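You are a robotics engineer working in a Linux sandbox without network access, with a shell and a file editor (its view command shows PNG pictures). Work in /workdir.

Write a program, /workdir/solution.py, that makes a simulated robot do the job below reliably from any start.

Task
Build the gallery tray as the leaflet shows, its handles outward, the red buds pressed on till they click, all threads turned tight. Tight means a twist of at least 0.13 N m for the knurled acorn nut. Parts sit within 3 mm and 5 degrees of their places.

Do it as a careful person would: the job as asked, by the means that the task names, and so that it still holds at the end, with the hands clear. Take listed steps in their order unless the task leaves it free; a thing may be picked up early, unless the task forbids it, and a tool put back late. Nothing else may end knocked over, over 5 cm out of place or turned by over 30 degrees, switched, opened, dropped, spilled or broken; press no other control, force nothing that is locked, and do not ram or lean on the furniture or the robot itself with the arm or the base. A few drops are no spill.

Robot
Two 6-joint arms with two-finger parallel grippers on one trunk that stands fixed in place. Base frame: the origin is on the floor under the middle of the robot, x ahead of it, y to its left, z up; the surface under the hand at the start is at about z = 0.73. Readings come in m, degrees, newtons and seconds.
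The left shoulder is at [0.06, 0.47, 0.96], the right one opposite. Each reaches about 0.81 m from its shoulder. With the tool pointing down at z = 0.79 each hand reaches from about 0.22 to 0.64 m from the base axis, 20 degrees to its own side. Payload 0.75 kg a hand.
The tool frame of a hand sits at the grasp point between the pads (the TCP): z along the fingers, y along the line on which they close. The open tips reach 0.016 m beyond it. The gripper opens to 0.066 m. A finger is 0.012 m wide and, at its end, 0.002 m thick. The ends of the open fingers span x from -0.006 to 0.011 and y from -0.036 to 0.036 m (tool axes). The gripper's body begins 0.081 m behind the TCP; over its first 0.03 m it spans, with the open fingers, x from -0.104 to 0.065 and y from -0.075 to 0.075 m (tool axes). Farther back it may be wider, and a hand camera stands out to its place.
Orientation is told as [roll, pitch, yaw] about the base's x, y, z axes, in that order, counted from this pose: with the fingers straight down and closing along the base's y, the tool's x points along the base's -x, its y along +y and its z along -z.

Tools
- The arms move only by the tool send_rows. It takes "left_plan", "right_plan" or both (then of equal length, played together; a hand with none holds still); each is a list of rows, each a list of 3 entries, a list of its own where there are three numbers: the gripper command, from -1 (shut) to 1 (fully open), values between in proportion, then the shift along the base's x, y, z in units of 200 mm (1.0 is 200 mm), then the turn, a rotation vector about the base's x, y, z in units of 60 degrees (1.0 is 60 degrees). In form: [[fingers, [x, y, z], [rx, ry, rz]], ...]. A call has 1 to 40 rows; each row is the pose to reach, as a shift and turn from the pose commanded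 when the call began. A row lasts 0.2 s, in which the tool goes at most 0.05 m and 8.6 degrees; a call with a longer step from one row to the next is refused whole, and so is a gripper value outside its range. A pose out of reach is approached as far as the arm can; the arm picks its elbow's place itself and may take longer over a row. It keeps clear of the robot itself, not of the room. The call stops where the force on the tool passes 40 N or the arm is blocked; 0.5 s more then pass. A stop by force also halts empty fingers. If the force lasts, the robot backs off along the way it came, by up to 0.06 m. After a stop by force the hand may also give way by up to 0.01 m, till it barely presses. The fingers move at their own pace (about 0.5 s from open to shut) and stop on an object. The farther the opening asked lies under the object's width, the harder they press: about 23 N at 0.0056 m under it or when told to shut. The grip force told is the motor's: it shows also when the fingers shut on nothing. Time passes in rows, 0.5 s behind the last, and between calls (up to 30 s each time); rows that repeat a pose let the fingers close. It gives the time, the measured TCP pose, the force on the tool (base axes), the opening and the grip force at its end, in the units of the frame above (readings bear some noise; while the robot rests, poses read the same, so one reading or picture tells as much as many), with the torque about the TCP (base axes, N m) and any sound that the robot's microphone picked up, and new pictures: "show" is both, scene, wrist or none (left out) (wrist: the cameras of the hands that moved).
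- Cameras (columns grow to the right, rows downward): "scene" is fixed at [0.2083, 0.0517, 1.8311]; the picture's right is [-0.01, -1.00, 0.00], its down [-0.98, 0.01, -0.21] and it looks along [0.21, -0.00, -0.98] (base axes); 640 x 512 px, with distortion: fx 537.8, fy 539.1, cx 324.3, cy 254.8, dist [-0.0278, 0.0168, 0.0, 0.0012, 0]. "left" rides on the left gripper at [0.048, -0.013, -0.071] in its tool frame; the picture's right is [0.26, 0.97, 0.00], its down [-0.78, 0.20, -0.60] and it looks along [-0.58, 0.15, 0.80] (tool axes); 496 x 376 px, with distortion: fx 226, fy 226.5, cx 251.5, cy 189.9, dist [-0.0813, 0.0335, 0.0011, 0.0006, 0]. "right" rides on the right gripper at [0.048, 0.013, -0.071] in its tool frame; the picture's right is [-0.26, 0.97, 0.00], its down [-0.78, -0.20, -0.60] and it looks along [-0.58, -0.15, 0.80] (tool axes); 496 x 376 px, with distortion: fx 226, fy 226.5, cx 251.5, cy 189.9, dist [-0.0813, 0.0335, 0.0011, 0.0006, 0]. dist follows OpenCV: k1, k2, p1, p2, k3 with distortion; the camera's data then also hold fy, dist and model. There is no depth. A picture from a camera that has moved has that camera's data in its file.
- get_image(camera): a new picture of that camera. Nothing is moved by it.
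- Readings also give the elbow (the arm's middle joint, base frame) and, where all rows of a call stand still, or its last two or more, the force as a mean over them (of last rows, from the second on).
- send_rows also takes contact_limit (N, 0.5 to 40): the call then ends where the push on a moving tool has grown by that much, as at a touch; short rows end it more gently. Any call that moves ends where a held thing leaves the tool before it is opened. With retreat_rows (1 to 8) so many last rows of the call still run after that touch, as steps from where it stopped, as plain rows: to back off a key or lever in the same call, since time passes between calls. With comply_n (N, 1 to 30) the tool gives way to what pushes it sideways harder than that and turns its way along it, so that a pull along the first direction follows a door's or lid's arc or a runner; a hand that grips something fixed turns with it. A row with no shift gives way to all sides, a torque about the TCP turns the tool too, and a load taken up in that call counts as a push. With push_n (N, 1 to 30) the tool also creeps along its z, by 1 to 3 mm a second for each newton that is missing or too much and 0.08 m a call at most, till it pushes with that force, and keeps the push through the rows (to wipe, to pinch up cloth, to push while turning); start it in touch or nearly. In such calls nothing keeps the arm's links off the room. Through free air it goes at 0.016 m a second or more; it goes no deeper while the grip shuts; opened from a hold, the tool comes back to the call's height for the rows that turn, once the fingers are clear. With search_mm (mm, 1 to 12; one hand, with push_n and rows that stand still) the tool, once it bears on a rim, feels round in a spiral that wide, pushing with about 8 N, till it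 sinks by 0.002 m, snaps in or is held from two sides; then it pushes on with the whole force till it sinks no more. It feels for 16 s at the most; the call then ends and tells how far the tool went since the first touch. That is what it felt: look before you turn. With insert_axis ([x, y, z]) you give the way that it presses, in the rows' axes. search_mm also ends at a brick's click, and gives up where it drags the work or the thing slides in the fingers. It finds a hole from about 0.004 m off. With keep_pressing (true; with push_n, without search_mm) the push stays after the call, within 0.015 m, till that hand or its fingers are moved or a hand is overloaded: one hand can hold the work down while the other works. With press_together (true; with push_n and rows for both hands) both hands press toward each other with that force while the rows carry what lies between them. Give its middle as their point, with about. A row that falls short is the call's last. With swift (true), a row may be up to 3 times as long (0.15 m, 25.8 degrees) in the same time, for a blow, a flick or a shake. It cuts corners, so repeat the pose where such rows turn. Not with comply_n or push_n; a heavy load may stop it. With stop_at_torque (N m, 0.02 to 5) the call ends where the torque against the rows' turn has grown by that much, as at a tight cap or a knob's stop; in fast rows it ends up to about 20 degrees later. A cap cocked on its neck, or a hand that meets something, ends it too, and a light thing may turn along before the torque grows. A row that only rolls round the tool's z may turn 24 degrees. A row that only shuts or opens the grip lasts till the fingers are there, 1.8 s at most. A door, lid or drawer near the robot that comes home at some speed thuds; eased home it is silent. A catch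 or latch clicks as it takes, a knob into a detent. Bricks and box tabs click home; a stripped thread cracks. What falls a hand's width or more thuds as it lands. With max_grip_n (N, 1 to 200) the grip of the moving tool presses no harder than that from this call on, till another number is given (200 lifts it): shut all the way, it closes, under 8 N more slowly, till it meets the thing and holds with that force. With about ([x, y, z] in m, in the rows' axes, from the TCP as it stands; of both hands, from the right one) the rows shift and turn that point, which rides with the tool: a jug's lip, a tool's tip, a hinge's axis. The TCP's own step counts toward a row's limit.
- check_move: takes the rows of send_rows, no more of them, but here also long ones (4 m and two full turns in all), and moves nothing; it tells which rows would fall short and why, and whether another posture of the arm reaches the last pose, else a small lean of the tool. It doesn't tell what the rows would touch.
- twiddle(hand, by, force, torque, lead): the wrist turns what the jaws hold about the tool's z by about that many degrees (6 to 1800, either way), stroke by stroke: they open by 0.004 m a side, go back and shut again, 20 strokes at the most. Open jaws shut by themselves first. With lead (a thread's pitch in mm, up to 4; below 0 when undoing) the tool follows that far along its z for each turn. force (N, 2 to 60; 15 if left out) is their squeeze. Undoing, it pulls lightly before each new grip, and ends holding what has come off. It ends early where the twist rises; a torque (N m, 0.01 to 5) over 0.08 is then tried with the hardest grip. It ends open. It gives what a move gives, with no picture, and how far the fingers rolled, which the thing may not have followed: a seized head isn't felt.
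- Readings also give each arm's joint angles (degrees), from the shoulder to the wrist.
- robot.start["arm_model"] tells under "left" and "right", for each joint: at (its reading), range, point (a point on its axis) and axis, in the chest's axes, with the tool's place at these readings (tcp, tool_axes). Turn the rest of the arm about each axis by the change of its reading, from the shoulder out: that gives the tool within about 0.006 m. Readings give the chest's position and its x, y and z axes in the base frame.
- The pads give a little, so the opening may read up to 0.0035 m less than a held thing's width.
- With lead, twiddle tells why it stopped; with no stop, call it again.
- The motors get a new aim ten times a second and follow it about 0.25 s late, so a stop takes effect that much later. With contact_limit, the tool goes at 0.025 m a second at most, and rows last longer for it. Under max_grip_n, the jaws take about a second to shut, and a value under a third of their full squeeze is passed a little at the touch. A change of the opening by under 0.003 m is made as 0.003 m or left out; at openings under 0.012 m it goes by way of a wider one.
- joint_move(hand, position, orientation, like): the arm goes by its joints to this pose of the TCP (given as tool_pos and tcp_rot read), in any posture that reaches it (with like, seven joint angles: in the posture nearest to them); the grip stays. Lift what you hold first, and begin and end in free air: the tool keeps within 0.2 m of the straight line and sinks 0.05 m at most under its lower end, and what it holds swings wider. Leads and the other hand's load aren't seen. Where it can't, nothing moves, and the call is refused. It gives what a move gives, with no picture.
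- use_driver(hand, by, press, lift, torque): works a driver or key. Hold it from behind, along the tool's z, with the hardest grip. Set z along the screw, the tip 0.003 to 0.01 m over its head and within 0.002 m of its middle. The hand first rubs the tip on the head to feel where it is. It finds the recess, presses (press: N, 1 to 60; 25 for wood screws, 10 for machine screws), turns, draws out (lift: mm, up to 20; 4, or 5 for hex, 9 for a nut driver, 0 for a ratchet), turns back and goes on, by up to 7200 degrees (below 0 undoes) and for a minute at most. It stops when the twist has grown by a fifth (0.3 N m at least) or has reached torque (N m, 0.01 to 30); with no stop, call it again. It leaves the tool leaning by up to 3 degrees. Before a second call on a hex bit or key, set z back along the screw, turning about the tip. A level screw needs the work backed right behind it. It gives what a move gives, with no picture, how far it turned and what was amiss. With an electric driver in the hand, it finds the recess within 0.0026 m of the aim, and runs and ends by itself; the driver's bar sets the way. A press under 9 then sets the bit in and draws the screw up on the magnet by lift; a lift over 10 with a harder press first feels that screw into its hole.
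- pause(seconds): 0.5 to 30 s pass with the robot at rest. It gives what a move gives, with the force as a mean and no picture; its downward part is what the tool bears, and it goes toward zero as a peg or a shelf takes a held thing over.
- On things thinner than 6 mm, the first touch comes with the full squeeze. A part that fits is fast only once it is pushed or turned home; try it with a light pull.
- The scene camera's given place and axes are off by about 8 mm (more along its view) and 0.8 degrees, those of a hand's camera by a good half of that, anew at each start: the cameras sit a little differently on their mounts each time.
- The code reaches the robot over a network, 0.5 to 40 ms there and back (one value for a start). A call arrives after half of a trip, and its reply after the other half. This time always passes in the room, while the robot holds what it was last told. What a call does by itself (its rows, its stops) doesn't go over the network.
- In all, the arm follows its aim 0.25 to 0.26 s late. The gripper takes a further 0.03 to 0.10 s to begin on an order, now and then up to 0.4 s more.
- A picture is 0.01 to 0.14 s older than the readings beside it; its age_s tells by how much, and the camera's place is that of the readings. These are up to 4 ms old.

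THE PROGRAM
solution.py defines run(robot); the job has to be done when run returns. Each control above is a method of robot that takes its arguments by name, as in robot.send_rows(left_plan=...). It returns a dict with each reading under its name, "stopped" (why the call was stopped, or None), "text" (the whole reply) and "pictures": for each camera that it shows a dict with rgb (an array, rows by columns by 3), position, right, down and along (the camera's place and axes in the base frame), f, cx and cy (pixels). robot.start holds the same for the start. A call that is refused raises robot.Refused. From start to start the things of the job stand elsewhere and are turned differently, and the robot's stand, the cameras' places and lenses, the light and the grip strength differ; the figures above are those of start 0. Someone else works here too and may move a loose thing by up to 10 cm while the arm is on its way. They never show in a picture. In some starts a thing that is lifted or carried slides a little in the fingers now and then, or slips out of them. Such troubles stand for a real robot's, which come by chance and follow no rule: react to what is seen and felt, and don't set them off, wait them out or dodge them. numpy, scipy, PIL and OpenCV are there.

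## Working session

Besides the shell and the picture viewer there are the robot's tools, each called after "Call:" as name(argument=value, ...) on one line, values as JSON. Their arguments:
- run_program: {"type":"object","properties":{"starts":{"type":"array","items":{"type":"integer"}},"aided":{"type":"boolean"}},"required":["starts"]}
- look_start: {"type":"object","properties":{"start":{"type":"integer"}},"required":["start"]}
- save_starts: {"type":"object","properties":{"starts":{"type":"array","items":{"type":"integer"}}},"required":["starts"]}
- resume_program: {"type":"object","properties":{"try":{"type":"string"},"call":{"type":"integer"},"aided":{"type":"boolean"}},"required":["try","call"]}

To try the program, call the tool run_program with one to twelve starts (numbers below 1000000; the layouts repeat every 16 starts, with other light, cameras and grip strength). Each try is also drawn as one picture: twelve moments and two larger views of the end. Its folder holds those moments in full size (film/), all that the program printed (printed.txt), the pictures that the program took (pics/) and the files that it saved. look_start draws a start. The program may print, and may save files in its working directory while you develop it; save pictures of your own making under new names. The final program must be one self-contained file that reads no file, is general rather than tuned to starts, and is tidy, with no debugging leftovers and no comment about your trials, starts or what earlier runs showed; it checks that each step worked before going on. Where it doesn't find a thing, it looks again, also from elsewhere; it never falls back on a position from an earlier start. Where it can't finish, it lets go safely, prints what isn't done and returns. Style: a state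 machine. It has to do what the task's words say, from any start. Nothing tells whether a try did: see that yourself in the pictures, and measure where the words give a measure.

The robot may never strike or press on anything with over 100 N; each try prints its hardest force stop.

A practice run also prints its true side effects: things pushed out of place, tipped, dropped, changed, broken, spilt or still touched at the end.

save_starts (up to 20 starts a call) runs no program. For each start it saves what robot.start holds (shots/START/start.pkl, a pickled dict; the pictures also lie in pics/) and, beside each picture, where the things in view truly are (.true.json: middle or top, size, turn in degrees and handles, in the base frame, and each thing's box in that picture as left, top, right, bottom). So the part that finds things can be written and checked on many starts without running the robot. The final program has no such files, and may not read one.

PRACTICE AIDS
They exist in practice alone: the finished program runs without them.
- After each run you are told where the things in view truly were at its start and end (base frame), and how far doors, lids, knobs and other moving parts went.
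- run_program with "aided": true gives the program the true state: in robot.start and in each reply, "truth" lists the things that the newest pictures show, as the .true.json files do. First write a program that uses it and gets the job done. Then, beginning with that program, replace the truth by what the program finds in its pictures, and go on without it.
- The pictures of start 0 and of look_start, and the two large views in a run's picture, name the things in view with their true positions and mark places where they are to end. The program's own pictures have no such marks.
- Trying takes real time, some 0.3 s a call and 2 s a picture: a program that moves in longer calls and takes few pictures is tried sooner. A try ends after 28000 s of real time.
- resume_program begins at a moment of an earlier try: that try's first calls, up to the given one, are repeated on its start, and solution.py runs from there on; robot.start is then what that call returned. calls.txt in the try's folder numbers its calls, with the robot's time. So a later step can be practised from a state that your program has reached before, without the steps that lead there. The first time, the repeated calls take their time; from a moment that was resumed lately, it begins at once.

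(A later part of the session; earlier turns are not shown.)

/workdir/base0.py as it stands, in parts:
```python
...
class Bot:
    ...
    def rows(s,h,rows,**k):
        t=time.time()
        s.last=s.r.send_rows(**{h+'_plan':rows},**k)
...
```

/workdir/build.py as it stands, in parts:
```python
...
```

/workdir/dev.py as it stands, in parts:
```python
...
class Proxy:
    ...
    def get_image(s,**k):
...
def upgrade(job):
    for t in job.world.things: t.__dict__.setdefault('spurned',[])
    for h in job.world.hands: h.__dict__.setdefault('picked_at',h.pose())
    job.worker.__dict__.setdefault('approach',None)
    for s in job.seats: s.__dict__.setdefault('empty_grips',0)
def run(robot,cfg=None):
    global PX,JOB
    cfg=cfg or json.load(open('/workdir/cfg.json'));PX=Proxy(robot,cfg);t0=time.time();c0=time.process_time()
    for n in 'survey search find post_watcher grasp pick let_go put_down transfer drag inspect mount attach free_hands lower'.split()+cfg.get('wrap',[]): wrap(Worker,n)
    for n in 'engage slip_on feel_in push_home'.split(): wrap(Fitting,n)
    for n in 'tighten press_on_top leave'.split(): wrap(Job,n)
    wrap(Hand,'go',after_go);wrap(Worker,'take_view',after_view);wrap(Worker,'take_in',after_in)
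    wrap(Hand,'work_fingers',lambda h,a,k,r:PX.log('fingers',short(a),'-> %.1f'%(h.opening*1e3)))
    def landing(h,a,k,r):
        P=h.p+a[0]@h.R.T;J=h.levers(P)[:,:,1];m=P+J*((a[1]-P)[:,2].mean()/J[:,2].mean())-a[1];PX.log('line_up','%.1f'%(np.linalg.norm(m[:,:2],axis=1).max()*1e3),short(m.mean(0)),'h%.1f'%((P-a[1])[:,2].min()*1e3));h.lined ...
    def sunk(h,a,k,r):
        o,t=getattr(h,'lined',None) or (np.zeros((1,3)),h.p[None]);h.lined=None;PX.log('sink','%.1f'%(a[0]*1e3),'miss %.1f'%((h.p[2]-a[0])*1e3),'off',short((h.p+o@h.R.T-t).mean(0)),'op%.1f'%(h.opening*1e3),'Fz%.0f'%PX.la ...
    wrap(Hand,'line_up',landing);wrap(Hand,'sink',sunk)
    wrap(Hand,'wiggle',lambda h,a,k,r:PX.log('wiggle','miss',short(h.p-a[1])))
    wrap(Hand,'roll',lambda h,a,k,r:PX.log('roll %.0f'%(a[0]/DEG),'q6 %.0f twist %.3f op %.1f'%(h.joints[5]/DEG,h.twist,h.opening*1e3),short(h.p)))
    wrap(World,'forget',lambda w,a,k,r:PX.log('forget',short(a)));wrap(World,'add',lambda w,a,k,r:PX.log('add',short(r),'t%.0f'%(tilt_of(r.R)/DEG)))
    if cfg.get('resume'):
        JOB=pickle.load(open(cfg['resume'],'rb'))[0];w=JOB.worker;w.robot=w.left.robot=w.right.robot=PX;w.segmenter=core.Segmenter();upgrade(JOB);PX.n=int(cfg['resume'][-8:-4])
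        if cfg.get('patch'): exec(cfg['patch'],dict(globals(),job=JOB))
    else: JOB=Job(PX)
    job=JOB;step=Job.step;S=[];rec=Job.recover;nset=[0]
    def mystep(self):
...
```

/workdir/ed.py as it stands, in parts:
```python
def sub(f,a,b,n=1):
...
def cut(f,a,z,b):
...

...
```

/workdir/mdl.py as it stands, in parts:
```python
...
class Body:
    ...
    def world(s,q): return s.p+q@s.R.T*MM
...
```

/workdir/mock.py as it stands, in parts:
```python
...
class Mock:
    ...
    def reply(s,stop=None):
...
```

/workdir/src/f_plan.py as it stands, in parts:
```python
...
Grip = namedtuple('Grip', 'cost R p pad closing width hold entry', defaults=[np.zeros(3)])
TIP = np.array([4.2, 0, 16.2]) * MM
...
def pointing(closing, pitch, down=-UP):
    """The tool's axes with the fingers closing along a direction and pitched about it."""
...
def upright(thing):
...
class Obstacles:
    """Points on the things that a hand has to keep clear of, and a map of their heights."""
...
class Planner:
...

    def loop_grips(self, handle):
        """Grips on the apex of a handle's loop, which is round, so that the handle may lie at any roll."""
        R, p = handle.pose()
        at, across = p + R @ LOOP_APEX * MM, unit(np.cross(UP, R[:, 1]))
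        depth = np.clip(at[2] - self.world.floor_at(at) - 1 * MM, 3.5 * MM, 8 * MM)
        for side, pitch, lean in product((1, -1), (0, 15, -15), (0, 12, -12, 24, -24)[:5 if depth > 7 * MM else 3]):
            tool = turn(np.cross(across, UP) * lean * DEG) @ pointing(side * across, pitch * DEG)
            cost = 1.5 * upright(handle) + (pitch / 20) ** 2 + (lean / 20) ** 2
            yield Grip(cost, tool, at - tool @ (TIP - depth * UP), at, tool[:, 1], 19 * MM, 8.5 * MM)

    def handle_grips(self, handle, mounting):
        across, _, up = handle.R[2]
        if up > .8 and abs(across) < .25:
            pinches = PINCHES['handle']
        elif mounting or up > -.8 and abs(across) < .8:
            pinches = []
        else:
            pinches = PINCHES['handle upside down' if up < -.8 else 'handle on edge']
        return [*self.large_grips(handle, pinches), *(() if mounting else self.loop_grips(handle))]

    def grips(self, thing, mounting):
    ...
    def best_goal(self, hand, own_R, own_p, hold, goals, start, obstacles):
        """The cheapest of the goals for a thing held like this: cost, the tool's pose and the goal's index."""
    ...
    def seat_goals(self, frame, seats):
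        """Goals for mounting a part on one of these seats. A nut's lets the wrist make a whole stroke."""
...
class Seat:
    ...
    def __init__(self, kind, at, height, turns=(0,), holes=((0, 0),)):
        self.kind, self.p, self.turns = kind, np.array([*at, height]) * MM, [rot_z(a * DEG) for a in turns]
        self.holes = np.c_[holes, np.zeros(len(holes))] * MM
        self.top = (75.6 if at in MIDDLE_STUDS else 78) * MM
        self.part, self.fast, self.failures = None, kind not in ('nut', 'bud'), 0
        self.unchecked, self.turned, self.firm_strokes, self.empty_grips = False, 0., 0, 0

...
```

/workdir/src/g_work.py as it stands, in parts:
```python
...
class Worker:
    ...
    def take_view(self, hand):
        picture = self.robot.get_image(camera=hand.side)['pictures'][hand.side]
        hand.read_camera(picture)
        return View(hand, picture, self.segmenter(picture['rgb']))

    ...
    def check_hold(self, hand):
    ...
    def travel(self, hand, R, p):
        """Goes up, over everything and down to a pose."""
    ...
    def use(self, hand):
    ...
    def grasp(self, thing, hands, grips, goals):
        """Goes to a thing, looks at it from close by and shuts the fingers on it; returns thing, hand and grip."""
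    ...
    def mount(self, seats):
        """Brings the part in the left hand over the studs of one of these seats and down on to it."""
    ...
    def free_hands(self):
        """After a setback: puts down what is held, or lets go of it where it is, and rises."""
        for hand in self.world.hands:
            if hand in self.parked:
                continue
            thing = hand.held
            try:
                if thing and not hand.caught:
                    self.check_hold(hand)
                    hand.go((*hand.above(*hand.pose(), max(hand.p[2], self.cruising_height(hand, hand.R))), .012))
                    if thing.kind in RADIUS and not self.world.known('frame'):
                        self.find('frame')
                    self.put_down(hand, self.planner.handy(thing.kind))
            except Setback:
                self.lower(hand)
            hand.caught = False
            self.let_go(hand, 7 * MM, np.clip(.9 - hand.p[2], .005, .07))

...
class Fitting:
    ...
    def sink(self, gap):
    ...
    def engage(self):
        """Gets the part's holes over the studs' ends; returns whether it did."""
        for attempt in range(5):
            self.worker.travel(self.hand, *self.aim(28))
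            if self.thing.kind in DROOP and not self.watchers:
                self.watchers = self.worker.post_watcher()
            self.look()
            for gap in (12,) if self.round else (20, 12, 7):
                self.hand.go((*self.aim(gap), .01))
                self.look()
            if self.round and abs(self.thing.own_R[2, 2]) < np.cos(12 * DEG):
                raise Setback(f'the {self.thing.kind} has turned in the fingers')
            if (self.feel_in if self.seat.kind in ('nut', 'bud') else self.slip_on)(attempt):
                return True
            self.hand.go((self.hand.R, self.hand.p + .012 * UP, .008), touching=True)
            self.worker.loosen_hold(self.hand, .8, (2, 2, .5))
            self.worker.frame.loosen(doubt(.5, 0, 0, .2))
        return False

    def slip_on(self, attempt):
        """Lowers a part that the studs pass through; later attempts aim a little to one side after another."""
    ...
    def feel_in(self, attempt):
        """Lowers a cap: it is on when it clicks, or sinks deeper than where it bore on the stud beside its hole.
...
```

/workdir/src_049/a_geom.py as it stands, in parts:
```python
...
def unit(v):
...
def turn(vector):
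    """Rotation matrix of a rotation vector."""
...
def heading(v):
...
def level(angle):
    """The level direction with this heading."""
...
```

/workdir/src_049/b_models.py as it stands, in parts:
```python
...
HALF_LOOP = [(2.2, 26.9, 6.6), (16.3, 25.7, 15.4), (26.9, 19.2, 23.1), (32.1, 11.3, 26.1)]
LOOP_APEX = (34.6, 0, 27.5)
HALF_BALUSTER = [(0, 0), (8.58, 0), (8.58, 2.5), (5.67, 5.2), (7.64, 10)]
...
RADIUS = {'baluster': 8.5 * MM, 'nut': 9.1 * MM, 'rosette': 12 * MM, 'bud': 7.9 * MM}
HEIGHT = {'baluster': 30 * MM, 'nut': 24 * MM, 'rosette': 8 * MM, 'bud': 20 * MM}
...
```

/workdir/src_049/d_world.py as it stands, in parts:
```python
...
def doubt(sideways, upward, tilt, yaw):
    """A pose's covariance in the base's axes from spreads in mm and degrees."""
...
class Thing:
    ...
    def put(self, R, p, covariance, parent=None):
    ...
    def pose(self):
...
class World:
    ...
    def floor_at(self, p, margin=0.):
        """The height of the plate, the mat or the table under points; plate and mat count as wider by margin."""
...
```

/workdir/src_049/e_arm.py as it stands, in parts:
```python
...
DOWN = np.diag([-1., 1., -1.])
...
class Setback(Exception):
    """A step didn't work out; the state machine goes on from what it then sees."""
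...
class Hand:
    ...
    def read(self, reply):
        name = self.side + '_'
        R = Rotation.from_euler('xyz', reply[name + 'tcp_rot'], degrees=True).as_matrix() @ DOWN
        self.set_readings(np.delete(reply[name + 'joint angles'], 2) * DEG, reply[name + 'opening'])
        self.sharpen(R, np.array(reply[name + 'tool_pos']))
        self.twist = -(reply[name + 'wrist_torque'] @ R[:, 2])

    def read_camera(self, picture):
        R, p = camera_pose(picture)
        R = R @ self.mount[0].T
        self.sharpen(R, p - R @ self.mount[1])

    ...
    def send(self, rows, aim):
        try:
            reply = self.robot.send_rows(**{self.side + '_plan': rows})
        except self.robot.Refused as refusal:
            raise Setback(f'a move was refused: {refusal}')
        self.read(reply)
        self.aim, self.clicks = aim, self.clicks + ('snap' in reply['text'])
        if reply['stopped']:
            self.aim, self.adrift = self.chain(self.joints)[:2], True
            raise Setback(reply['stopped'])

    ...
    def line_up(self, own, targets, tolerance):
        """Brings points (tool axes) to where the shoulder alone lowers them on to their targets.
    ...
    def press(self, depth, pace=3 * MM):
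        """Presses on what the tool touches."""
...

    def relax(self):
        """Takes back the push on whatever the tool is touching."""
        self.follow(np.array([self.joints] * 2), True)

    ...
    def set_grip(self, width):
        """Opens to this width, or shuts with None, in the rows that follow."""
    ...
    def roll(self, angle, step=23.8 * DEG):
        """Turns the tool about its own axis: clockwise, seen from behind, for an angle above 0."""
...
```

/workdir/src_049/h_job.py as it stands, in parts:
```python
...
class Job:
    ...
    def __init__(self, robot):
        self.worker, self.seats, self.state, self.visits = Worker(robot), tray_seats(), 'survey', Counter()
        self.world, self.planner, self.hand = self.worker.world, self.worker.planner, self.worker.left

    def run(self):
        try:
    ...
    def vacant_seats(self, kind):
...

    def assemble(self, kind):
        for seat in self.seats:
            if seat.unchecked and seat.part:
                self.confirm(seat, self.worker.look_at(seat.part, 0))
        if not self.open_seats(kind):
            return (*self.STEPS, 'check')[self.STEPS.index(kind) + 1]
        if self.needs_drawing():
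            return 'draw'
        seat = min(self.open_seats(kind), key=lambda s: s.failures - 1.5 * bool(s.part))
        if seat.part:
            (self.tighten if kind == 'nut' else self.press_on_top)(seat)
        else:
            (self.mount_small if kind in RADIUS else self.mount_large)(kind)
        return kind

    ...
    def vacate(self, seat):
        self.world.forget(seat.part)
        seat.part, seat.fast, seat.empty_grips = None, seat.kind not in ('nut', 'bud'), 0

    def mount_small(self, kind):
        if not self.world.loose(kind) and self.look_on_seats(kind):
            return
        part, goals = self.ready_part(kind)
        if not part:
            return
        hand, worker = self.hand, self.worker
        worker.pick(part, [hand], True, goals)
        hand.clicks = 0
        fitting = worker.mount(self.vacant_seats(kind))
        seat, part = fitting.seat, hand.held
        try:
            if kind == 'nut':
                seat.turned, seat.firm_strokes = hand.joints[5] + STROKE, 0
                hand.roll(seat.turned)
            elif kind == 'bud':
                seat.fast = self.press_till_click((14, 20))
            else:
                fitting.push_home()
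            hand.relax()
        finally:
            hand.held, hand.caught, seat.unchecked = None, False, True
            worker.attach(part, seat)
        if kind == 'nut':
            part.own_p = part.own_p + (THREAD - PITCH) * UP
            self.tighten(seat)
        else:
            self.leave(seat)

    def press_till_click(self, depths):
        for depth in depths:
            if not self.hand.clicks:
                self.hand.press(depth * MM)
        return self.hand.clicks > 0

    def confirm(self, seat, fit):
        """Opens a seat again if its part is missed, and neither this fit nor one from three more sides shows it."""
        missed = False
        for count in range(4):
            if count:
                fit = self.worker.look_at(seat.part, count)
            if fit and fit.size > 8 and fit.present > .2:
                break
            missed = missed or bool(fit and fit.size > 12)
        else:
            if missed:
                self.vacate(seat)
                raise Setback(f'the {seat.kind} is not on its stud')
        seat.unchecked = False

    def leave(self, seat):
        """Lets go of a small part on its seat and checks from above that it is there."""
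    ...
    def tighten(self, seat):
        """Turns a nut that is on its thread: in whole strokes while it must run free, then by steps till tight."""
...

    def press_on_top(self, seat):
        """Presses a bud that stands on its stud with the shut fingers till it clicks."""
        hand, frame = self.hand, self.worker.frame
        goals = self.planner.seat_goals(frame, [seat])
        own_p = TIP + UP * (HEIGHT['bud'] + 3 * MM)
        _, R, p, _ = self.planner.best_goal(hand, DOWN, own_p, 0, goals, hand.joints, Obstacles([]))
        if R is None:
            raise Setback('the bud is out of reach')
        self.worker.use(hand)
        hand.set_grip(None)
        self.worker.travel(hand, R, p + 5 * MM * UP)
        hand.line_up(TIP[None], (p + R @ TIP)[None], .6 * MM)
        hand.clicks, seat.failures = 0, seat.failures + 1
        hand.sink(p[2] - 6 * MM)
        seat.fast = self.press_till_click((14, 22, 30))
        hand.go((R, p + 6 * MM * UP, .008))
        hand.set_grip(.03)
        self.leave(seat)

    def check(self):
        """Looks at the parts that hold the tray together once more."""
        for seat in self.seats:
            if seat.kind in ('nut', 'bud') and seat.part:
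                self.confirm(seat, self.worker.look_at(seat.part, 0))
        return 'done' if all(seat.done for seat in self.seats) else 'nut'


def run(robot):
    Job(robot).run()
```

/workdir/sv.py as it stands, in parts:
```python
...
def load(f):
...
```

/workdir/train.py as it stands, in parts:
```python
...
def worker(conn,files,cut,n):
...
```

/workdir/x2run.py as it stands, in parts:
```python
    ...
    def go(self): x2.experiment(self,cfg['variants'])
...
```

View /workdir/v/m.png

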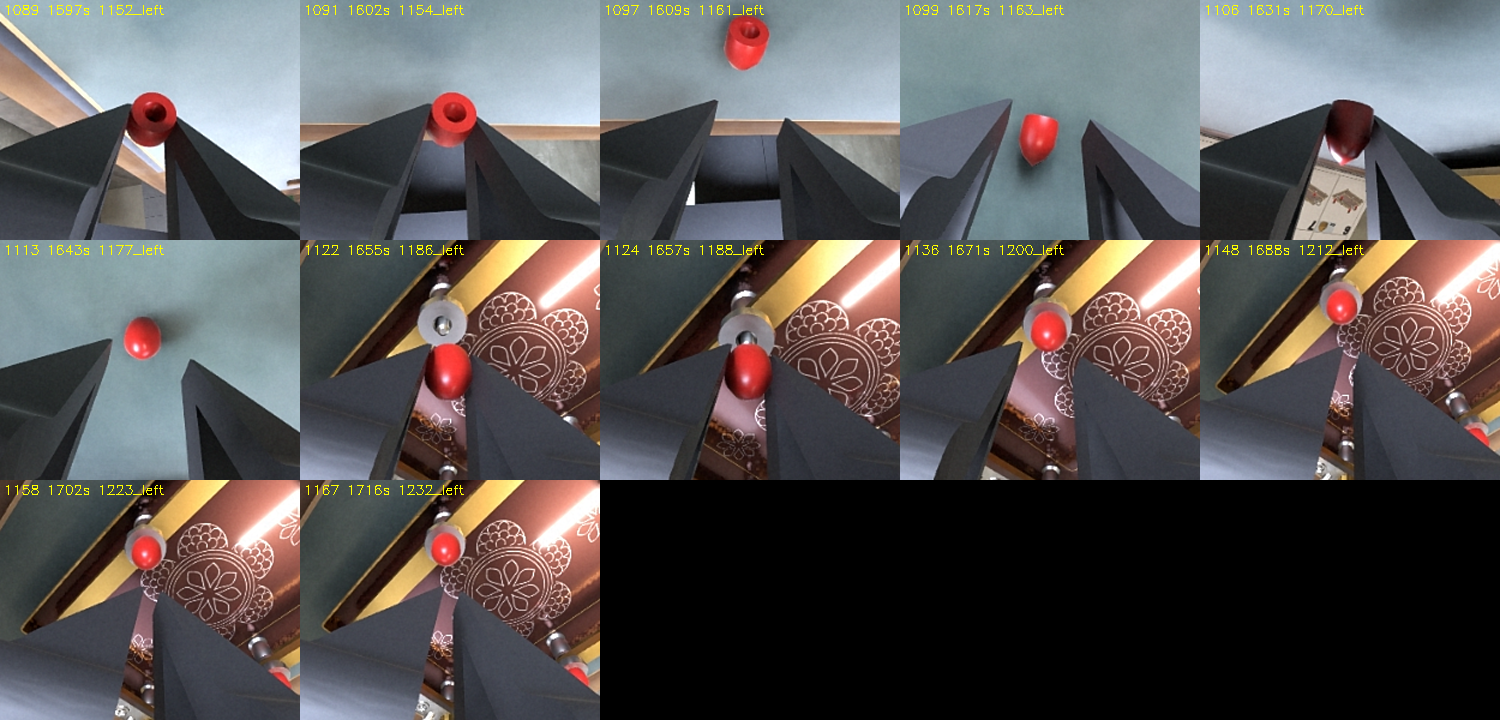

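View /workdir/v/m2.png

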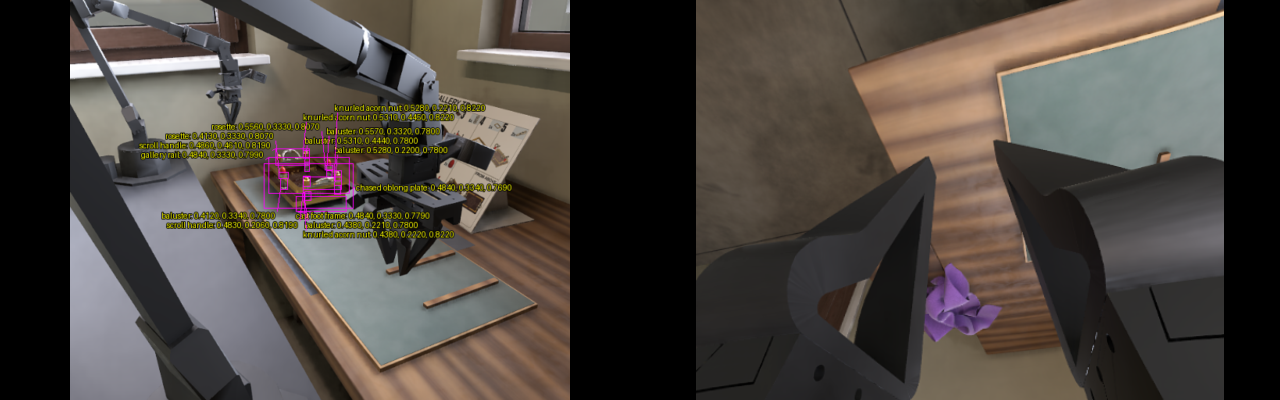

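```bash
cd /workdir; grep -c "press_on_top" runs/0[34]*/trace.txt | grep -v ":0"; grep -h "heard" runs/04*/trace.txt | sed 's/.*\[/[/' | sort | uniq -c | sort -rn | head; python - <<'EOF'
import pickle,glob,numpy as np
# forces at the snap and before
import re
for d in sorted(glob.glob('runs/04[0-2]_start*')):
    try: T=open(d+'/trace.txt').read().split('\n');R={n:(k,r) for n,k,r in pickle.load(open(d+'/rows.pkl','rb'))}
    except Exception: continue
    for l in T:
        if 'snap' in l and 'heard' in l:
            n=int(l.split()[0]);print(d[5:],n,[(len(R[m][0].get('left_plan',[])),R[m][1]['left_force'][2],round(R[m][1]['left_tool_pos'][2]*1e3,1)) for m in range(n-3,n+2) if m in R],R[n][1]['left_finger_force'])
EOF
grep -n "'bud': \[" -A3 src/b_models.py; grep -n "^RADIUS\|^HEIGHT\|RESTING" src/b_models.py
```

```text
runs/038_start46/trace.txt:13
runs/042_start72/trace.txt:1
     37 ['heard: snap']
      5 ['heard: thud']
      1 ['heard: thud, thud, thud']
      1 ['heard: thud, thud']
040_start55 1055 [(2, -0.8, 840.4), (2, 0.3, 840.5), (5, 3.6, 831.0), (6, 17.3, 829.5), (1, 5.3, 829.5)] 27.3
040_start55 1101 [(2, -0.7, 837.4), (2, -1.2, 837.6), (4, 5.9, 833.8), (6, 7.9, 828.0), (1, -1.2, 828.1)] 27.2
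040_start56 962 [(0, -1.6, 838.9), (2, -0.8, 839.0), (5, 0.8, 831.2), (6, 16.4, 829.1), (1, 5.7, 829.0)] 33.0
040_start56 1015 [(2, -1.0, 839.4), (2, -2.3, 839.6), (5, 1.5, 830.3), (6, 11.4, 829.0), (1, -0.9, 829.0)] 32.7
040_start57 1053 [(3, -2.8, 839.5), (2, -0.6, 839.6), (5, 0.8, 831.5), (6, 14.6, 827.1), (1, 4.6, 827.0)] 20.7
040_start57 1097 [(2, -0.2, 838.8), (5, 5.2, 835.3), (26, 0.7, 830.7), (6, 9.9, 828.6), (1, 3.8, 828.3)] 20.9
040_start58 1027 [(2, -0.6, 840.3), (5, 2.2, 832.1), (2, -2.8, 835.8), (5, 6.5, 831.2), (26, 6.0, 831.1)] 33.1
040_start59 942 [(2, -1.4, 837.4), (2, -1.1, 835.4), (4, 3.5, 831.4), (6, 11.1, 829.1), (1, 4.0, 829.1)] 33.3
040_start59 979 [(3, -1.3, 840.2), (2, -0.6, 840.3), (5, 1.3, 832.2), (6, 17.0, 830.0), (1, 2.8, 830.0)] 32.8
040_start61 1013 [(4, 10.3, 837.7), (3, -1.3, 841.1), (5, 4.7, 834.8), (6, 12.4, 830.5), (1, 2.6, 830.3)] 26.2
040_start61 1072 [(3, -2.0, 842.4), (2, -1.1, 842.2), (5, 1.2, 831.4), (6, 11.5, 830.1), (1, -0.6, 830.2)] 25.7
040_start62 914 [(2, -1.0, 839.7), (2, -0.4, 839.6), (4, 3.1, 831.1), (6, 17.7, 829.1), (1, 6.9, 829.1)] 33.2
040_start62 956 [(2, -0.7, 837.9), (5, 7.1, 833.5), (26, 0.5, 829.4), (6, 11.5, 827.8), (1, 3.2, 827.8)] 33.1
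040_start64 985 [(2, -1.9, 841.2), (2, -1.2, 841.2), (5, 1.6, 831.7), (6, 16.4, 829.5), (1, 1.0, 829.1)] 30.4
040_start64 1020 [(2, 0.3, 840.3), (2, 0.0, 840.2), (4, 1.7, 834.0), (6, 9.0, 830.7), (1, 1.7, 830.6)] 30.0
040_start66 952 [(2, -1.2, 839.6), (2, -1.4, 839.6), (5, 2.6, 831.0), (6, 16.9, 829.0), (1, 3.4, 829.1)] 32.8
040_start66 1017 [(2, -0.9, 839.7), (2, -1.5, 839.7), (5, 4.9, 833.9), (6, 7.7, 829.0), (1, 1.9, 829.0)] 32.7
040_start67 1331 [(2, -1.5, 839.1), (5, 6.6, 835.8), (26, 1.4, 832.1), (6, 9.4, 828.8), (1, 1.0, 828.7)] 32.4
040_start67 1385 [(2, -0.9, 838.0), (2, -0.9, 838.3), (5, 2.6, 830.3), (6, 16.7, 828.0), (1, 1.4, 828.0)] 32.7
042_start70 1014 [(5, 4.3, 836.4), (2, -3.1, 839.7), (5, 3.3, 833.9), (6, 7.0, 829.4), (1, 3.7, 829.5)] 33.1
042_start70 1051 [(2, -1.2, 838.2), (4, 9.3, 835.9), (26, 1.7, 832.4), (6, 12.8, 828.6), (1, 3.8, 828.8)] 32.9
042_start71 1086 [(2, -1.9, 839.1), (2, -0.8, 839.0), (5, 1.1, 830.2), (6, 17.7, 828.7), (1, 2.6, 828.7)] 32.3
042_start71 1130 [(2, -1.9, 838.2), (4, 4.3, 833.4), (6, 8.4, 829.5), (8, 15.7, 828.5), (1, 1.7, 828.4)] 32.3
042_start72 999 [(3, 2.7, 854.7), (2, -0.4, 854.2), (5, 8.6, 848.3), (4, -2.4, 859.2)] 17.8
042_start72 1055 [(5, 6.8, 833.5), (26, 1.0, 830.4), (6, 10.8, 828.4), (8, 16.5, 827.7), (1, 3.8, 827.6)] 22.8
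042_start73 918 [(2, -0.3, 840.5), (5, 8.7, 835.4), (26, 0.3, 831.8), (6, 14.5, 828.7), (1, 5.0, 828.5)] 32.6
042_start73 962 [(2, -0.3, 838.3), (5, 7.4, 834.3), (26, -0.5, 828.7), (6, 12.2, 827.5), (1, -0.2, 827.3)] 32.7
042_start74 1068 [(2, -1.1, 838.8), (2, -0.8, 839.2), (5, 3.2, 830.8), (6, 16.4, 828.6), (1, 4.0, 829.0)] 33.0
042_start74 1114 [(2, -0.2, 842.5), (2, 0.4, 843.4), (5, 3.8, 831.9), (6, 14.8, 830.2), (1, 1.8, 830.6)] 32.8
042_start76 1010 [(2, -0.7, 840.5), (2, -0.7, 840.6), (5, 2.9, 832.1), (6, 16.2, 829.9), (1, 3.2, 830.1)] 33.4
042_start76 1048 [(2, -0.1, 841.2), (2, -1.5, 841.2), (5, 5.1, 834.7), (6, 11.5, 830.1), (1, 1.2, 830.4)] 33.3
042_start77 931 [(2, -2.0, 832.8), (2, -1.3, 832.9), (5, 8.7, 827.6), (6, 18.5, 827.3), (1, 4.4, 827.2)] 27.3
042_start77 1010 [(2, -1.7, 840.9), (5, 6.5, 837.0), (26, 0.7, 832.0), (6, 12.4, 830.1), (1, 1.4, 830.1)] 27.1
042_start78 928 [(2, -1.5, 839.5), (2, -0.4, 839.7), (5, 2.2, 830.8), (6, 17.3, 829.2), (1, 4.3, 829.3)] 27.8
042_start78 969 [(2, -1.4, 840.2), (5, 5.8, 834.3), (6, 8.5, 829.2), (8, 18.3, 827.9), (1, 2.4, 828.1)] 28.5
042_start79 1056 [(2, 0.2, 837.9), (2, -1.2, 838.1), (5, 4.4, 832.4), (6, 7.5, 828.0), (1, 2.3, 827.9)] 27.7
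042_start79 1111 [(2, -3.9, 837.9), (2, -1.0, 838.0), (4, 1.9, 830.2), (6, 15.7, 828.0), (1, 3.8, 828.0)] 26.6
133:    'bud': [lathe([(0, 0), (7.4, 0), (7.9, 4), (7.6, 9), (6.1, 14), (2.9, 18), (0, 20.2)], [BUD_BASE] + [BUD_SIDE] * 5),
134-            hole(3.6, 0, down=True)],
135-    'finger+': [finger(1)],
136-    'finger-': [finger(-1)],
143:RADIUS = {'baluster': 8.5 * MM, 'nut': 9.1 * MM, 'rosette': 12 * MM, 'bud': 7.9 * MM}
144:HEIGHT = {'baluster': 30 * MM, 'nut': 24 * MM, 'rosette': 8 * MM, 'bud': 20 * MM}
145:RESTING_TILTS = {'baluster': (90,), 'nut': (90, 122), 'rosette': (22, 43, 90), 'bud': (90, 125, 180)}
147:RESTING_ROLLS = (0, 41, 90, -90, -151)
```

```bash
cd /workdir; grep -n "press_on_top\|heard\|feel_in ->" runs/038_start46/trace.txt | tail -30 | cut -c1-150; n=$(grep "press_on_top" runs/038_start46/trace.txt | head -1 | awk '{print $1}'); ./tt 038_start46 $((n-22)) $((n+25)) 170; cat rr.py; grep -B22 -A12 "press_on_top" runs/042_start72/trace.txt | cut -c1-170
```

```text
648: 431  618.0     feel_in -> True
769: 536  776.4     feel_in -> True
895: 654  950.7     feel_in -> True
1040: 784 1138.7     feel_in -> True
1293: 982 1421.8     feel_in -> True
1295: 983 1423.5 !! None ['heard: snap']
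1348:1020 1479.7     feel_in -> True
1357:1026 1486.7 press_on_top [seat-bud[ 0 72]]
1368:1036 1501.3 press_on_top [seat-bud[ 0 72]]
1382:1049 1520.4 press_on_top [seat-bud[ 0 72]]
1395:1060 1538.0 press_on_top [seat-bud[ 0 72]]
1408:1072 1556.4 press_on_top [seat-bud[ 0 72]]
1420:1082 1572.0 press_on_top [seat-bud[ 0 72]]
1433:1094 1590.0 press_on_top [seat-bud[ 0 72]]
1446:1106 1608.4 press_on_top [seat-bud[ 0 72]]
1460:1119 1627.8 press_on_top [seat-bud[ 0 72]]
1473:1131 1646.6 press_on_top [seat-bud[ 0 72]]
1486:1144 1665.9 press_on_top [seat-bud[ 0 72]]
1499:1157 1685.4 press_on_top [seat-bud[ 0 72]]
1512:1169 1703.8 press_on_top [seat-bud[ 0 72]]
1004 1455.3 go l 1 [384.2 150.7 786.9] miss [1.1 0.6 0. ] [-0. 0.1 0.1] op28.9 Fz-3
1005 1456.7 go l 1 [384.2 150.7 763.2] miss [-2.3 0. 0.9] [-0.2 -0.1 -0.2] op28.9 Fz2
1006 1457.6 line_up 0.2 [-0.2 0.1 0. ] h5.2
1007 1458.7 sink 758.2 miss -1.3 off [0.1 0. -1.3] op28.9 Fz2
1008 1459.6 fingers [] -> 14.3
1008 1459.6 mount [[seat-bud[0 72]]]
1008 1459.6 engage []
1009 1464.5 go l 3 [445.3 437.8 860.3] miss [0.4 0.6 0.6] [0. -0.1 -0.1] op14.3 Fz2
1010 1464.5 look l 1010 plat:0.70/140 rail:0.85/170/s25 fram:0.62/8 nut:0.47/29X bud*:0.71/41 | frame[0.1 -0.8 0. ]t0/0 bud?[446. 435. 856.]t7
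1011 1466.0 go l 1 [444.9 439.7 842.1] miss [-0.3 -0.1 -0.9] [-0.1 0.1 0.1] op14.3 Fz1
1012 1466.0 look l 1012 plat:0.82/129 rail:0.95/103 hand:0.00/20X bud*:0.69/44 | bud?[446. 436. 838.]t7
1012 1466.0 feel_in [0]
1013 1467.5 go l 1 [441.5 439.3 833.5] miss [0.1 -0.4 -0.3] [-0.1 -0.2 0.1] op14.3 Fz2
1014 1468.4 line_up 0.6 [-0.6 0.1 0. ] h3.4
1015 1469.7 sink 824.5 miss 5.8 off [-0.5 -1.1 0.8] op14.3 Fz10
1016 1470.6 go l 1 [444.9 440.3 833.8] miss [-0.2 -1.6 -0.7] [-0.1 0.2 -0. ] op14.3 Fz0
1018 1472.5 line_up 0.7 [-0.4 -0.6 0. ] h4.3
1019 1474.0 sink 824.3 miss 5.2 off [3.5 -2.6 0.1] op14.3 Fz5
1020 1479.7 wiggle miss [0.4 -4.7 -0.9]
1020 1479.7 feel_in -> True
1020 1479.7 engage -> True
1023 1484.2 attach [bud@[446 429 813],seat-bud[0 72]]
1023 1484.2 leave [seat-bud[0 72]]
1024 1485.2 fingers [0.0213] -> 21.3
1025 1486.7 go l 1 [444.5 434.5 861.3] miss [1.8 -0.7 -0.3] [-0.1 -0.1 -0. ] op21.3 Fz-5
1026 1486.7 look l 1026 plat:0.79/178 rail:0.83/210/s18 rose:0.19/49X bud:0.19/26X | 
1026 1486.7 ===== bud
1026 1486.7 press_on_top [seat-bud[0 72]]
1027 1488.0 go l 1 [445. 439.1 854.3] miss [-0.4 -0.7 0.7] [0. -0.1 -0.1] op0.0 Fz2
1028 1488.9 line_up 0.7 [-0.6 0.4 0. ] h5.7
1029 1490.4 sink 843.3 miss 2.2 off [-1.4 0.8 -3.8] op0.0 Fz4
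1033 1498.9 go l 1 [445. 439.1 855.3] miss [1.5 -1.1 1.1] [0.1 -0. -0.3] op0.0 Fz-4
1033 1498.9 leave [seat-bud[0 72]]
1034 1499.8 fingers [0.007] -> 6.0
1035 1501.3 go l 1 [446.9 437.8 891.6] miss [0.7 -0.5 0.3] [-0.1 -0.1 -0. ] op6.0 Fz-4
1036 1501.3 look l 1036 plat:0.81/116 rail:0.94/290 rose:0.16/44X bud:0.05/18X | 
1036 1501.3 ===== bud
1036 1501.3 press_on_top [seat-bud[0 72]]
1037 1502.8 go l 1 [445. 439.1 854.3] miss [-0.5 2.5 0.4] [-0. -0.3 0.2] op0.0 Fz2
1039 1504.6 line_up 0.2 [-0.1 -0.1 0. ] h5.3
1040 1506.2 sink 843.3 miss 0.9 off [-2.1 -0.1 -5.2] op0.0 Fz1
1044 1516.4 go l 1 [445. 439.1 855.3] miss [-0.7 0.3 -0.8] [0.1 0.2 -0.1] op0.0 Fz-4
1044 1516.4 leave [seat-bud[0 72]]
1045 1517.3 fingers [0.007] -> 6.0
1046 1518.9 go l 1 [444.6 439.2 889.9] miss [-0.4 -0.2 0.9] [-0.1 -0.1 -0. ] op6.0 Fz-3
1047 1518.9 add bud@[376 371 748] t86
1047 1518.9 look l 1047 plat:0.80/108 rail:0.95/280 bud:0.00/19X | 
1048 1520.4 go l 1 [443.2 441.9 921.8] miss [1.1 2.2 0.7] [-0.1 -0. 0.2] op65.6 Fz-4
1049 1520.4 look l 1049 plat:0.97/143 rail:0.91/292 hand:0.26/40X nut:0.11/18X balu:0.41/16X | 
1049 1520.4 ===== bud
1049 1520.4 press_on_top [seat-bud[0 72]]
1050 1522.1 go l 1 [445. 439.3 854.3] miss [1.3 -0.3 1.4] [0. -0.3 -0. ] op0.0 Fz2
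1050 1522.1 line_up 0.6 [-0.5 -0.2 0. ] h6.4
1051 1523.8 sink 843.3 miss -0.1 off [-1.7 -0.4 -6.2] op0.0 Fz2
"""rr.py run a b: readings"""
import pickle,numpy as np,sys
np.set_printoptions(precision=1,suppress=True,linewidth=200)
for n,k,r in pickle.load(open(f'runs/{sys.argv[1]}/rows.pkl','rb')):
    if int(sys.argv[2])<=n<=int(sys.argv[3]):
        h='left' if 'left_plan' in k or k.get('hand')=='left' else 'right';rows=k.get(h+'_plan',[[0,[0]*3,[0]*3]])
        print(f"{n} {h[0]} {len(rows)} d {np.array(rows[-1][1])*200} r {np.array(rows[-1][2])*60} p {np.array(r[h+'_tool_pos'])*1e3} rot {np.array(r[h+'_tcp_rot'])} F {np.array(r[h+'_force']).round()} q {np.delete(r[h+'_joint angles'],2)}".replace('  ',' ').replace('  ',' ').replace('[ ','['))
 980 1470.2 mount [[seat-bud[ 0 72],seat-bud[  0 -72]]]
 980 1470.2   engage []
 981 1475.0     go l 5 [432.2 328.2 862.1] miss [-0.9  0.  -1.3] [ 0.1  0.3 -0. ]  op14.8 Fz2 q [ 20  19 104   2  59 -45]
 982 1475.0     look l 982 plat:0.85/132 rail:0.72/338 fram:0.00/7X balu:0.26/17X bud*:0.87/36 | frame[-0.7  2.6  0.1]t0/0 bud?[429. 332. 853.]t2
 983 1476.7     go l 1 [432.7 327.3 844.6] miss [0.4 0.  1.1] [ 0.  -0.1  0.1]  op14.8 Fz3 q [ 20  21 104   2  57 -45]
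 984 1476.7     look l 984 plat:0.80/129 rail:0.88/278 hand:0.00/22X bud*:0.87/37 | bud?[431. 332. 839.]t1
 984 1476.7     feel_in [0]
 985 1478.3       go l 1 [436.  328.9 835.7] miss [-0.9  0.2  0.8] [ 0.1  0.2 -0. ]  op14.8 Fz4 q [ 19  22 104   2  56 -46]
 986 1479.2       line_up 0.8 [-0.8  0.2  0. ] h4.8
 987 1480.8       sink 826.7 miss 7.7 off [ 2.  -1.4  2.7] op14.8 Fz12
 988 1481.9       go l 1 [432.9 327.2 837.9] miss [1.1 0.  0.4] [-0.1 -0.2  0. ]  op14.8 Fz-2 q [ 20  22 105   3  55 -46]
 989 1482.8       line_up 0.1 [ 0.1 -0.   0. ] h6.5
 990 1484.3       sink 828.4 miss 3.5 off [ 0.3 -0.7  0.3] op14.8 Fz8
 990 1484.3     feel_in -> True
 990 1484.3   engage -> True
 993 1488.9 attach [bud@[429 333 811],seat-bud[ 0 72]]
 993 1488.9 leave [seat-bud[ 0 72]]
 993 1488.9   let_go [left,0.007,0.035]
 994 1489.8     fingers [0.021] -> 21.2
 995 1491.4     go l 1 [431.6 328.1 861.8] miss [ 0.5 -0.3 -0.1] [-0.  -0.1  0. ]  op21.2 Fz-3 q [ 20  19 103   2  60 -46]
 996 1491.4   look l 996 plat:0.75/132 rail:0.83/341 | 
 996 1491.4 ===== bud
 996 1491.4 press_on_top [seat-bud[ 0 72]]
 997 1492.8   go l 1 [432.3 328.1 854.3] miss [-0.  -0.1 -0.6] [ 0.1 -0.1 -0.2]  op0.0 Fz3 q [ 20  20 104   2  58 -46]
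 998 1493.7   line_up 0.2 [-0.1 -0.2  0. ] h3.9
 999 1495.2   !! None ['heard: snap']
 999 1495.2   sink 843.3 miss 3.9 off [ 0.5 -0.4 -2. ] op0.0 Fz9
1000 1496.6   go l 1 [432.3 328.1 855.3] miss [ 2.7 -0.9  2.9] [-0.5 -0.5  0.3]  op0.0 Fz-2 q [ 20  19 104   3  58 -46]
1000 1496.6   leave [seat-bud[ 0 72]]
1000 1496.6     let_go [left,0.007,0.035]
1001 1497.5       fingers [0.007] -> 6.1
1002 1499.0       go l 1 [435.  327.2 893.3] miss [-0.4  0.2 -0.9] [-0.  -0.  -0.1]  op6.1 Fz-4 q [ 20  16 101   3  64 -46]
1003 1499.0     look l 1003 plat:0.81/123 rail:0.68/378 fram:0.00/6X nut:0.25/23X rose:0.48/32X | frame[-0.7  2.6  0.1]t0/0
1003 1499.0 ===== bud
1003 1499.0 find [bud]
```

```bash
cd /workdir; sed -n 130,175p src/b_models.py; python - <<'EOF'
from ed import *
cut(P,"    def loop_grips(self, handle):","    def handle_grips(",'''    def loop_grips(self, handle):
        """Grips on the apex or a leg of a handle's loop, which is round, so that the handle may lie at any roll."""
        R, p = handle.pose()
        sites = [(LOOP_APEX, unit(np.cross(UP, R[:, 1])), 1.5 * upright(handle), 20)]
        sites += [(leg, level(heading(R[:, 1])), 2, 42) for leg in LOOP_LEGS]
        for (site, across, dearer, slant), side in product(sites, (1, -1)):
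            at = p + R @ site * MM
            depth = np.clip(at[2] - self.world.floor_at(at) - 1 * MM, 3.5 * MM, 8 * MM)
            for pitch, lean in product(np.linspace(-slant, slant, 2 * (slant // 14) + 1),
                                       (0, 12, -12, 24, -24)[:5 if depth > 7 * MM else 3]):
                tool = turn(np.cross(across, UP) * lean * DEG) @ pointing(side * across, pitch * DEG)
                cost = dearer + (pitch / slant) ** 2 + (lean / 20) ** 2
                yield Grip(cost, tool, at - tool @ (TIP - depth * UP), at, tool[:, 1], 19 * MM, 8.5 * MM)

''')
sub(P,"sites = [(LOOP_APEX, unit(np.cross(UP, R[:, 1])), 1.5 * upright(handle), 20)]","sites = [(LOOP_APEX, unit(np.cross(UP, R[:, 1])), 1.5 * upright(handle), 15)]")
sub(P,"cost = dearer + (pitch / slant) ** 2 + (lean / 20) ** 2","cost = dearer + (pitch / slant) ** 2 * .6 + (lean / 20) ** 2")
sub(B,"LOOP_APEX = (34.6, 0, 27.5)","LOOP_APEX, LOOP_LEGS = (34.6, 0, 27.5), [(14, 25.9, 14), (14, -25.9, 14)]")
EOF
python build.py; python d6.py handle 150
```

```text
                hole(3.9, 8), hole(3.9, 0, down=True)],
    'nut': [lathe([(0, 0), (9.1, 0), (9.1, 14.2), (7, 14.2), (5.6, 19.5), (3.6, 22.5), (0, 24.1)],
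                  [NUT_BASE, NUT_SIDE] + [NUT_DOME] * 4), hole(4, 0, down=True)],
    'bud': [lathe([(0, 0), (7.4, 0), (7.9, 4), (7.6, 9), (6.1, 14), (2.9, 18), (0, 20.2)], [BUD_BASE] + [BUD_SIDE] * 5),
            hole(3.6, 0, down=True)],
    'finger+': [finger(1)],
    'finger-': [finger(-1)],
}
CLASSES = {kind: sorted({int(c) for s in shape for c in s.classes} - {HOLE}) for kind, shape in SHAPES.items()}
CLOUDS = {kind: np.concatenate([s.points for s in shape]) for kind, shape in SHAPES.items()}
BRIGHT = list(range(HANDLE_TOP, BUD_SIDE)) + [HOLE]
COUNT = {'frame': 1, 'plate': 1, 'rail': 1, 'handle': 2, 'baluster': 6, 'nut': 4, 'rosette': 2, 'bud': 2}
LARGE = ('plate', 'rail', 'frame', 'handle')
RADIUS = {'baluster': 8.5 * MM, 'nut': 9.1 * MM, 'rosette': 12 * MM, 'bud': 7.9 * MM}
HEIGHT = {'baluster': 30 * MM, 'nut': 24 * MM, 'rosette': 8 * MM, 'bud': 20 * MM}
RESTING_TILTS = {'baluster': (90,), 'nut': (90, 122), 'rosette': (22, 43, 90), 'bud': (90, 125, 180)}
# A handle rests on its bar, leans on its loop, lies on either edge of its bar or lies upside down.
RESTING_ROLLS = (0, 41, 90, -90, -151)
MIDDLE = {'handle': np.array([8, 0, 10]) * MM, **{kind: UP * height / 2 for kind, height in HEIGHT.items()}}
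FEET = {kind: np.array([(x * a, y * b, 0) for a in (1, -1) for b in (1, -1)]) * MM for kind, x, y in (
    ('frame', 111, 71), ('plate', 25, 25), ('handle', 9, 12), ('baluster', 4, 4), ('nut', 4, 4), ('rosette', 4, 4),
    ('bud', 4, 4))}
TABLE_TOP = .73
MAT_TOP = .74
BOARD = np.array([438, 164]) * MM


def cast(models, eye, rays):
    """For each ray the distance, class and index of the nearest of the models (kind, R, p) that it meets."""
    distance, classes, which = np.full(len(rays), 9.), np.zeros(len(rays), int), np.full(len(rays), -1)
    for index, (kind, R, p) in enumerate(models):
        own_eye, own_rays = (eye - p) @ R, rays @ R
        for surface in SHAPES[kind]:
            ray, far, met = surface.cast(own_eye, own_rays)
            nearer = far < distance[ray]
            ray = ray[nearer]
            distance[ray], classes[ray], which[ray] = far[nearer], met[nearer], index
    return distance, classes, which
456056 v/w9.pkl
(np.float64(0.4), np.int64(-151), array([-38.,   8.]), -90, 20, 2.6)
(np.float64(0.4), np.int64(-151), array([-37.,  -8.]), 90, 21, 2.6)
handle none 0 tight 2 of 150
```

```bash
cd /workdir; cat runs/049_start98/printed.txt | cut -c1-170; python - <<'EOF'
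from ed import *
# hearing
sub(A,"""        self.read(reply)
        self.aim, self.clicks = aim, self.clicks + ('snap' in reply['text'])
""","""        self.read(reply)
        self.aim = aim
""")
sub(A,"""        self.twist = -(reply[name + 'wrist_torque'] @ R[:, 2])
""","""        self.twist = -(reply[name + 'wrist_torque'] @ R[:, 2])
        self.listen(reply)

    def listen(self, reply):
        self.clicks += 'snap' in reply.get('text', '')
""")
sub(G,"""        picture = self.robot.get_image(camera=hand.side)['pictures'][hand.side]
        hand.read_camera(picture)
""","""        reply = self.robot.get_image(camera=hand.side)
        picture = reply['pictures'][hand.side]
        hand.listen(reply)
        hand.read_camera(picture)
""")
# caught parts
sub(A,"""    def relax(self):""","""    def comes_free(self):
        \"\"\"Pulls up lightly; if the tool is held back, goes down again and tells so.\"\"\"
        R, p = self.pose()
        self.go((R, p + 12 * MM * UP, .008), touching=True)
        free = self.p[2] > p[2] + 5.5 * MM
        if not free:
            self.go((R, p, .008), touching=True)
        return free

    def relax(self):""")
sub(G,"""            if (self.feel_in if self.seat.kind in ('nut', 'bud') else self.slip_on)(attempt):
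                return True
            self.hand.go((self.hand.R, self.hand.p + .012 * UP, .008), touching=True)
""","""            if self.seat.kind in ('nut', 'bud'):
                if self.feel_in(attempt) or not self.hand.comes_free():
                    return True
            elif self.slip_on(attempt):
                return True
            else:
                self.hand.go((self.hand.R, self.hand.p + .012 * UP, .008), touching=True)
""")
sub(G,"""                if thing and not hand.caught:
                    self.check_hold(hand)
""","""                if thing and not hand.caught and (thing.kind not in ('nut', 'bud') or hand.comes_free()):
                    self.check_hold(hand)
""")
# buds
sub(J,"""        self.world, self.planner, self.hand = self.worker.world, self.worker.planner, self.worker.left
""","""        self.world, self.planner, self.hand = self.worker.world, self.worker.planner, self.worker.left
        self.pressed = None
""")
sub(J,"""    def assemble(self, kind):
        for seat in self.seats:
""","""    def assemble(self, kind):
        if self.pressed and self.pressed.part and self.hand.clicks:
            self.pressed.fast = True
        self.pressed, self.hand.clicks = None, 0
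        for seat in self.seats:
""")
sub(J,"""        if seat.part:
            (self.tighten if kind == 'nut' else self.press_on_top)(seat)
        else:
            (self.mount_small if kind in RADIUS else self.mount_large)(kind)
""","""        if not seat.part:
            (self.mount_small if kind in RADIUS else self.mount_large)(kind)
        elif kind == 'nut':
            self.tighten(seat)
        else:
            (self.press_on_top if seat.presses < 3 else self.pull_at)(seat)
""")
sub(J,"""        hand.clicks = 0
        fitting = worker.mount(self.vacant_seats(kind))""","""        fitting = worker.mount(self.vacant_seats(kind))""")
sub(J,"seat.fast = self.press_till_click((14, 20))","self.press_till_click(seat, (14, 20))")
cut(J,"    def press_till_click(","    def confirm(",'''    def press_till_click(self, seat, depths):
        """The click may also come as the fingers leave, so it is the next step that takes note of it."""
        self.pressed = seat
        for depth in depths:
            if not self.hand.clicks:
                self.hand.press(depth * MM)

''')
sub(J,"seat.part, seat.fast, seat.empty_grips = None, seat.kind not in ('nut', 'bud'), 0","seat.part, seat.fast, seat.empty_grips, seat.presses = None, seat.kind not in ('nut', 'bud'), 0, 0")
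sub(P,"self.unchecked, self.turned, self.firm_strokes, self.empty_grips = False, 0., 0, 0","self.unchecked, self.turned, self.firm_strokes, self.empty_grips, self.presses = False, 0., 0, 0, 0")
cut(J,"    def press_on_top(","    def check(",'''    def press_on_top(self, seat):
        """Presses a bud that stands on its stud till it clicks, with its point between the fingertips."""
        hand, frame = self.hand, self.worker.frame
        goals = self.planner.seat_goals(frame, [seat])
        own_p = TIP + UP * (HEIGHT['bud'] + 3 * MM)
        _, R, p, _ = self.planner.best_goal(hand, DOWN, own_p, 0, goals, hand.joints, Obstacles([]))
        if R is None:
            raise Setback('the bud is out of reach')
        self.pressed, seat.presses = seat, seat.presses + 1
        self.worker.use(hand)
        hand.set_grip(5 * MM)
        self.worker.travel(hand, R, p + 5 * MM * UP)
        hand.line_up(TIP[None], (p + R @ TIP)[None], .6 * MM)
        hand.sink(p[2] - 8 * MM)
        self.press_till_click(seat, (14, 22, 30))
        hand.go((R, p + 6 * MM * UP, .008))
        self.leave(seat)

    def pull_at(self, seat):
        """Tries a bud that gives no click by a light pull: it is fast already, or it comes off to be put on anew."""
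        bud, hand, _ = self.worker.grasp(seat.part, [self.hand], lambda t: self.planner.grips(t, True), lambda t: None)
        before = hand.p
        if hand.comes_free():
            hand.held, hand.taken_from, hand.picked_at = bud, bud.pose(), (hand.R, before)
            bud.put(bud.R, bud.p + hand.p - before, doubt(1, 1, 3, 3), hand)
            seat.part, seat.presses = None, 0
            raise Setback('the bud came off its stud')
        seat.fast = True
        self.leave(seat)

''')
EOF
sed -i "s/for s in job.seats: s.__dict__.setdefault('empty_grips',0)/for s in job.seats: s.__dict__.setdefault('empty_grips',0);s.__dict__.setdefault('presses',0)\n    job.__dict__.setdefault('pressed',None)/; s/for n in 'tighten press_on_top leave'.split()/for n in 'tighten press_on_top pull_at leave'.split()/; s/^    wrap(Hand,'wiggle',/    wrap(Hand,'comes_free');wrap(Hand,'wiggle',/" dev.py; python build.py; ls runs/042_start73/ck | head -5; grep "=====" runs/042_start73/trace.txt | head -4
```

```text
Setback in step "make_room": the baluster is not where it was.
Setback in step "nut": stopped in row 3 (left hand): the held thing left the tool; the commanded pose is now the measured one.
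Setback in step "nut": the nut is not on its stud.
Setback in step "rosette": the fingers did not close on the rosette.
Giving up: the step "bud" does not work out.
Not done: 1 x bud
457664 v/w9.pkl
0000.pkl
0028.pkl
0043.pkl
0083.pkl
0103.pkl
   0    0.0 ===== survey
  28   42.4 ===== make_room
  43   75.2 ===== make_room
  43   75.2 ===== plate
```

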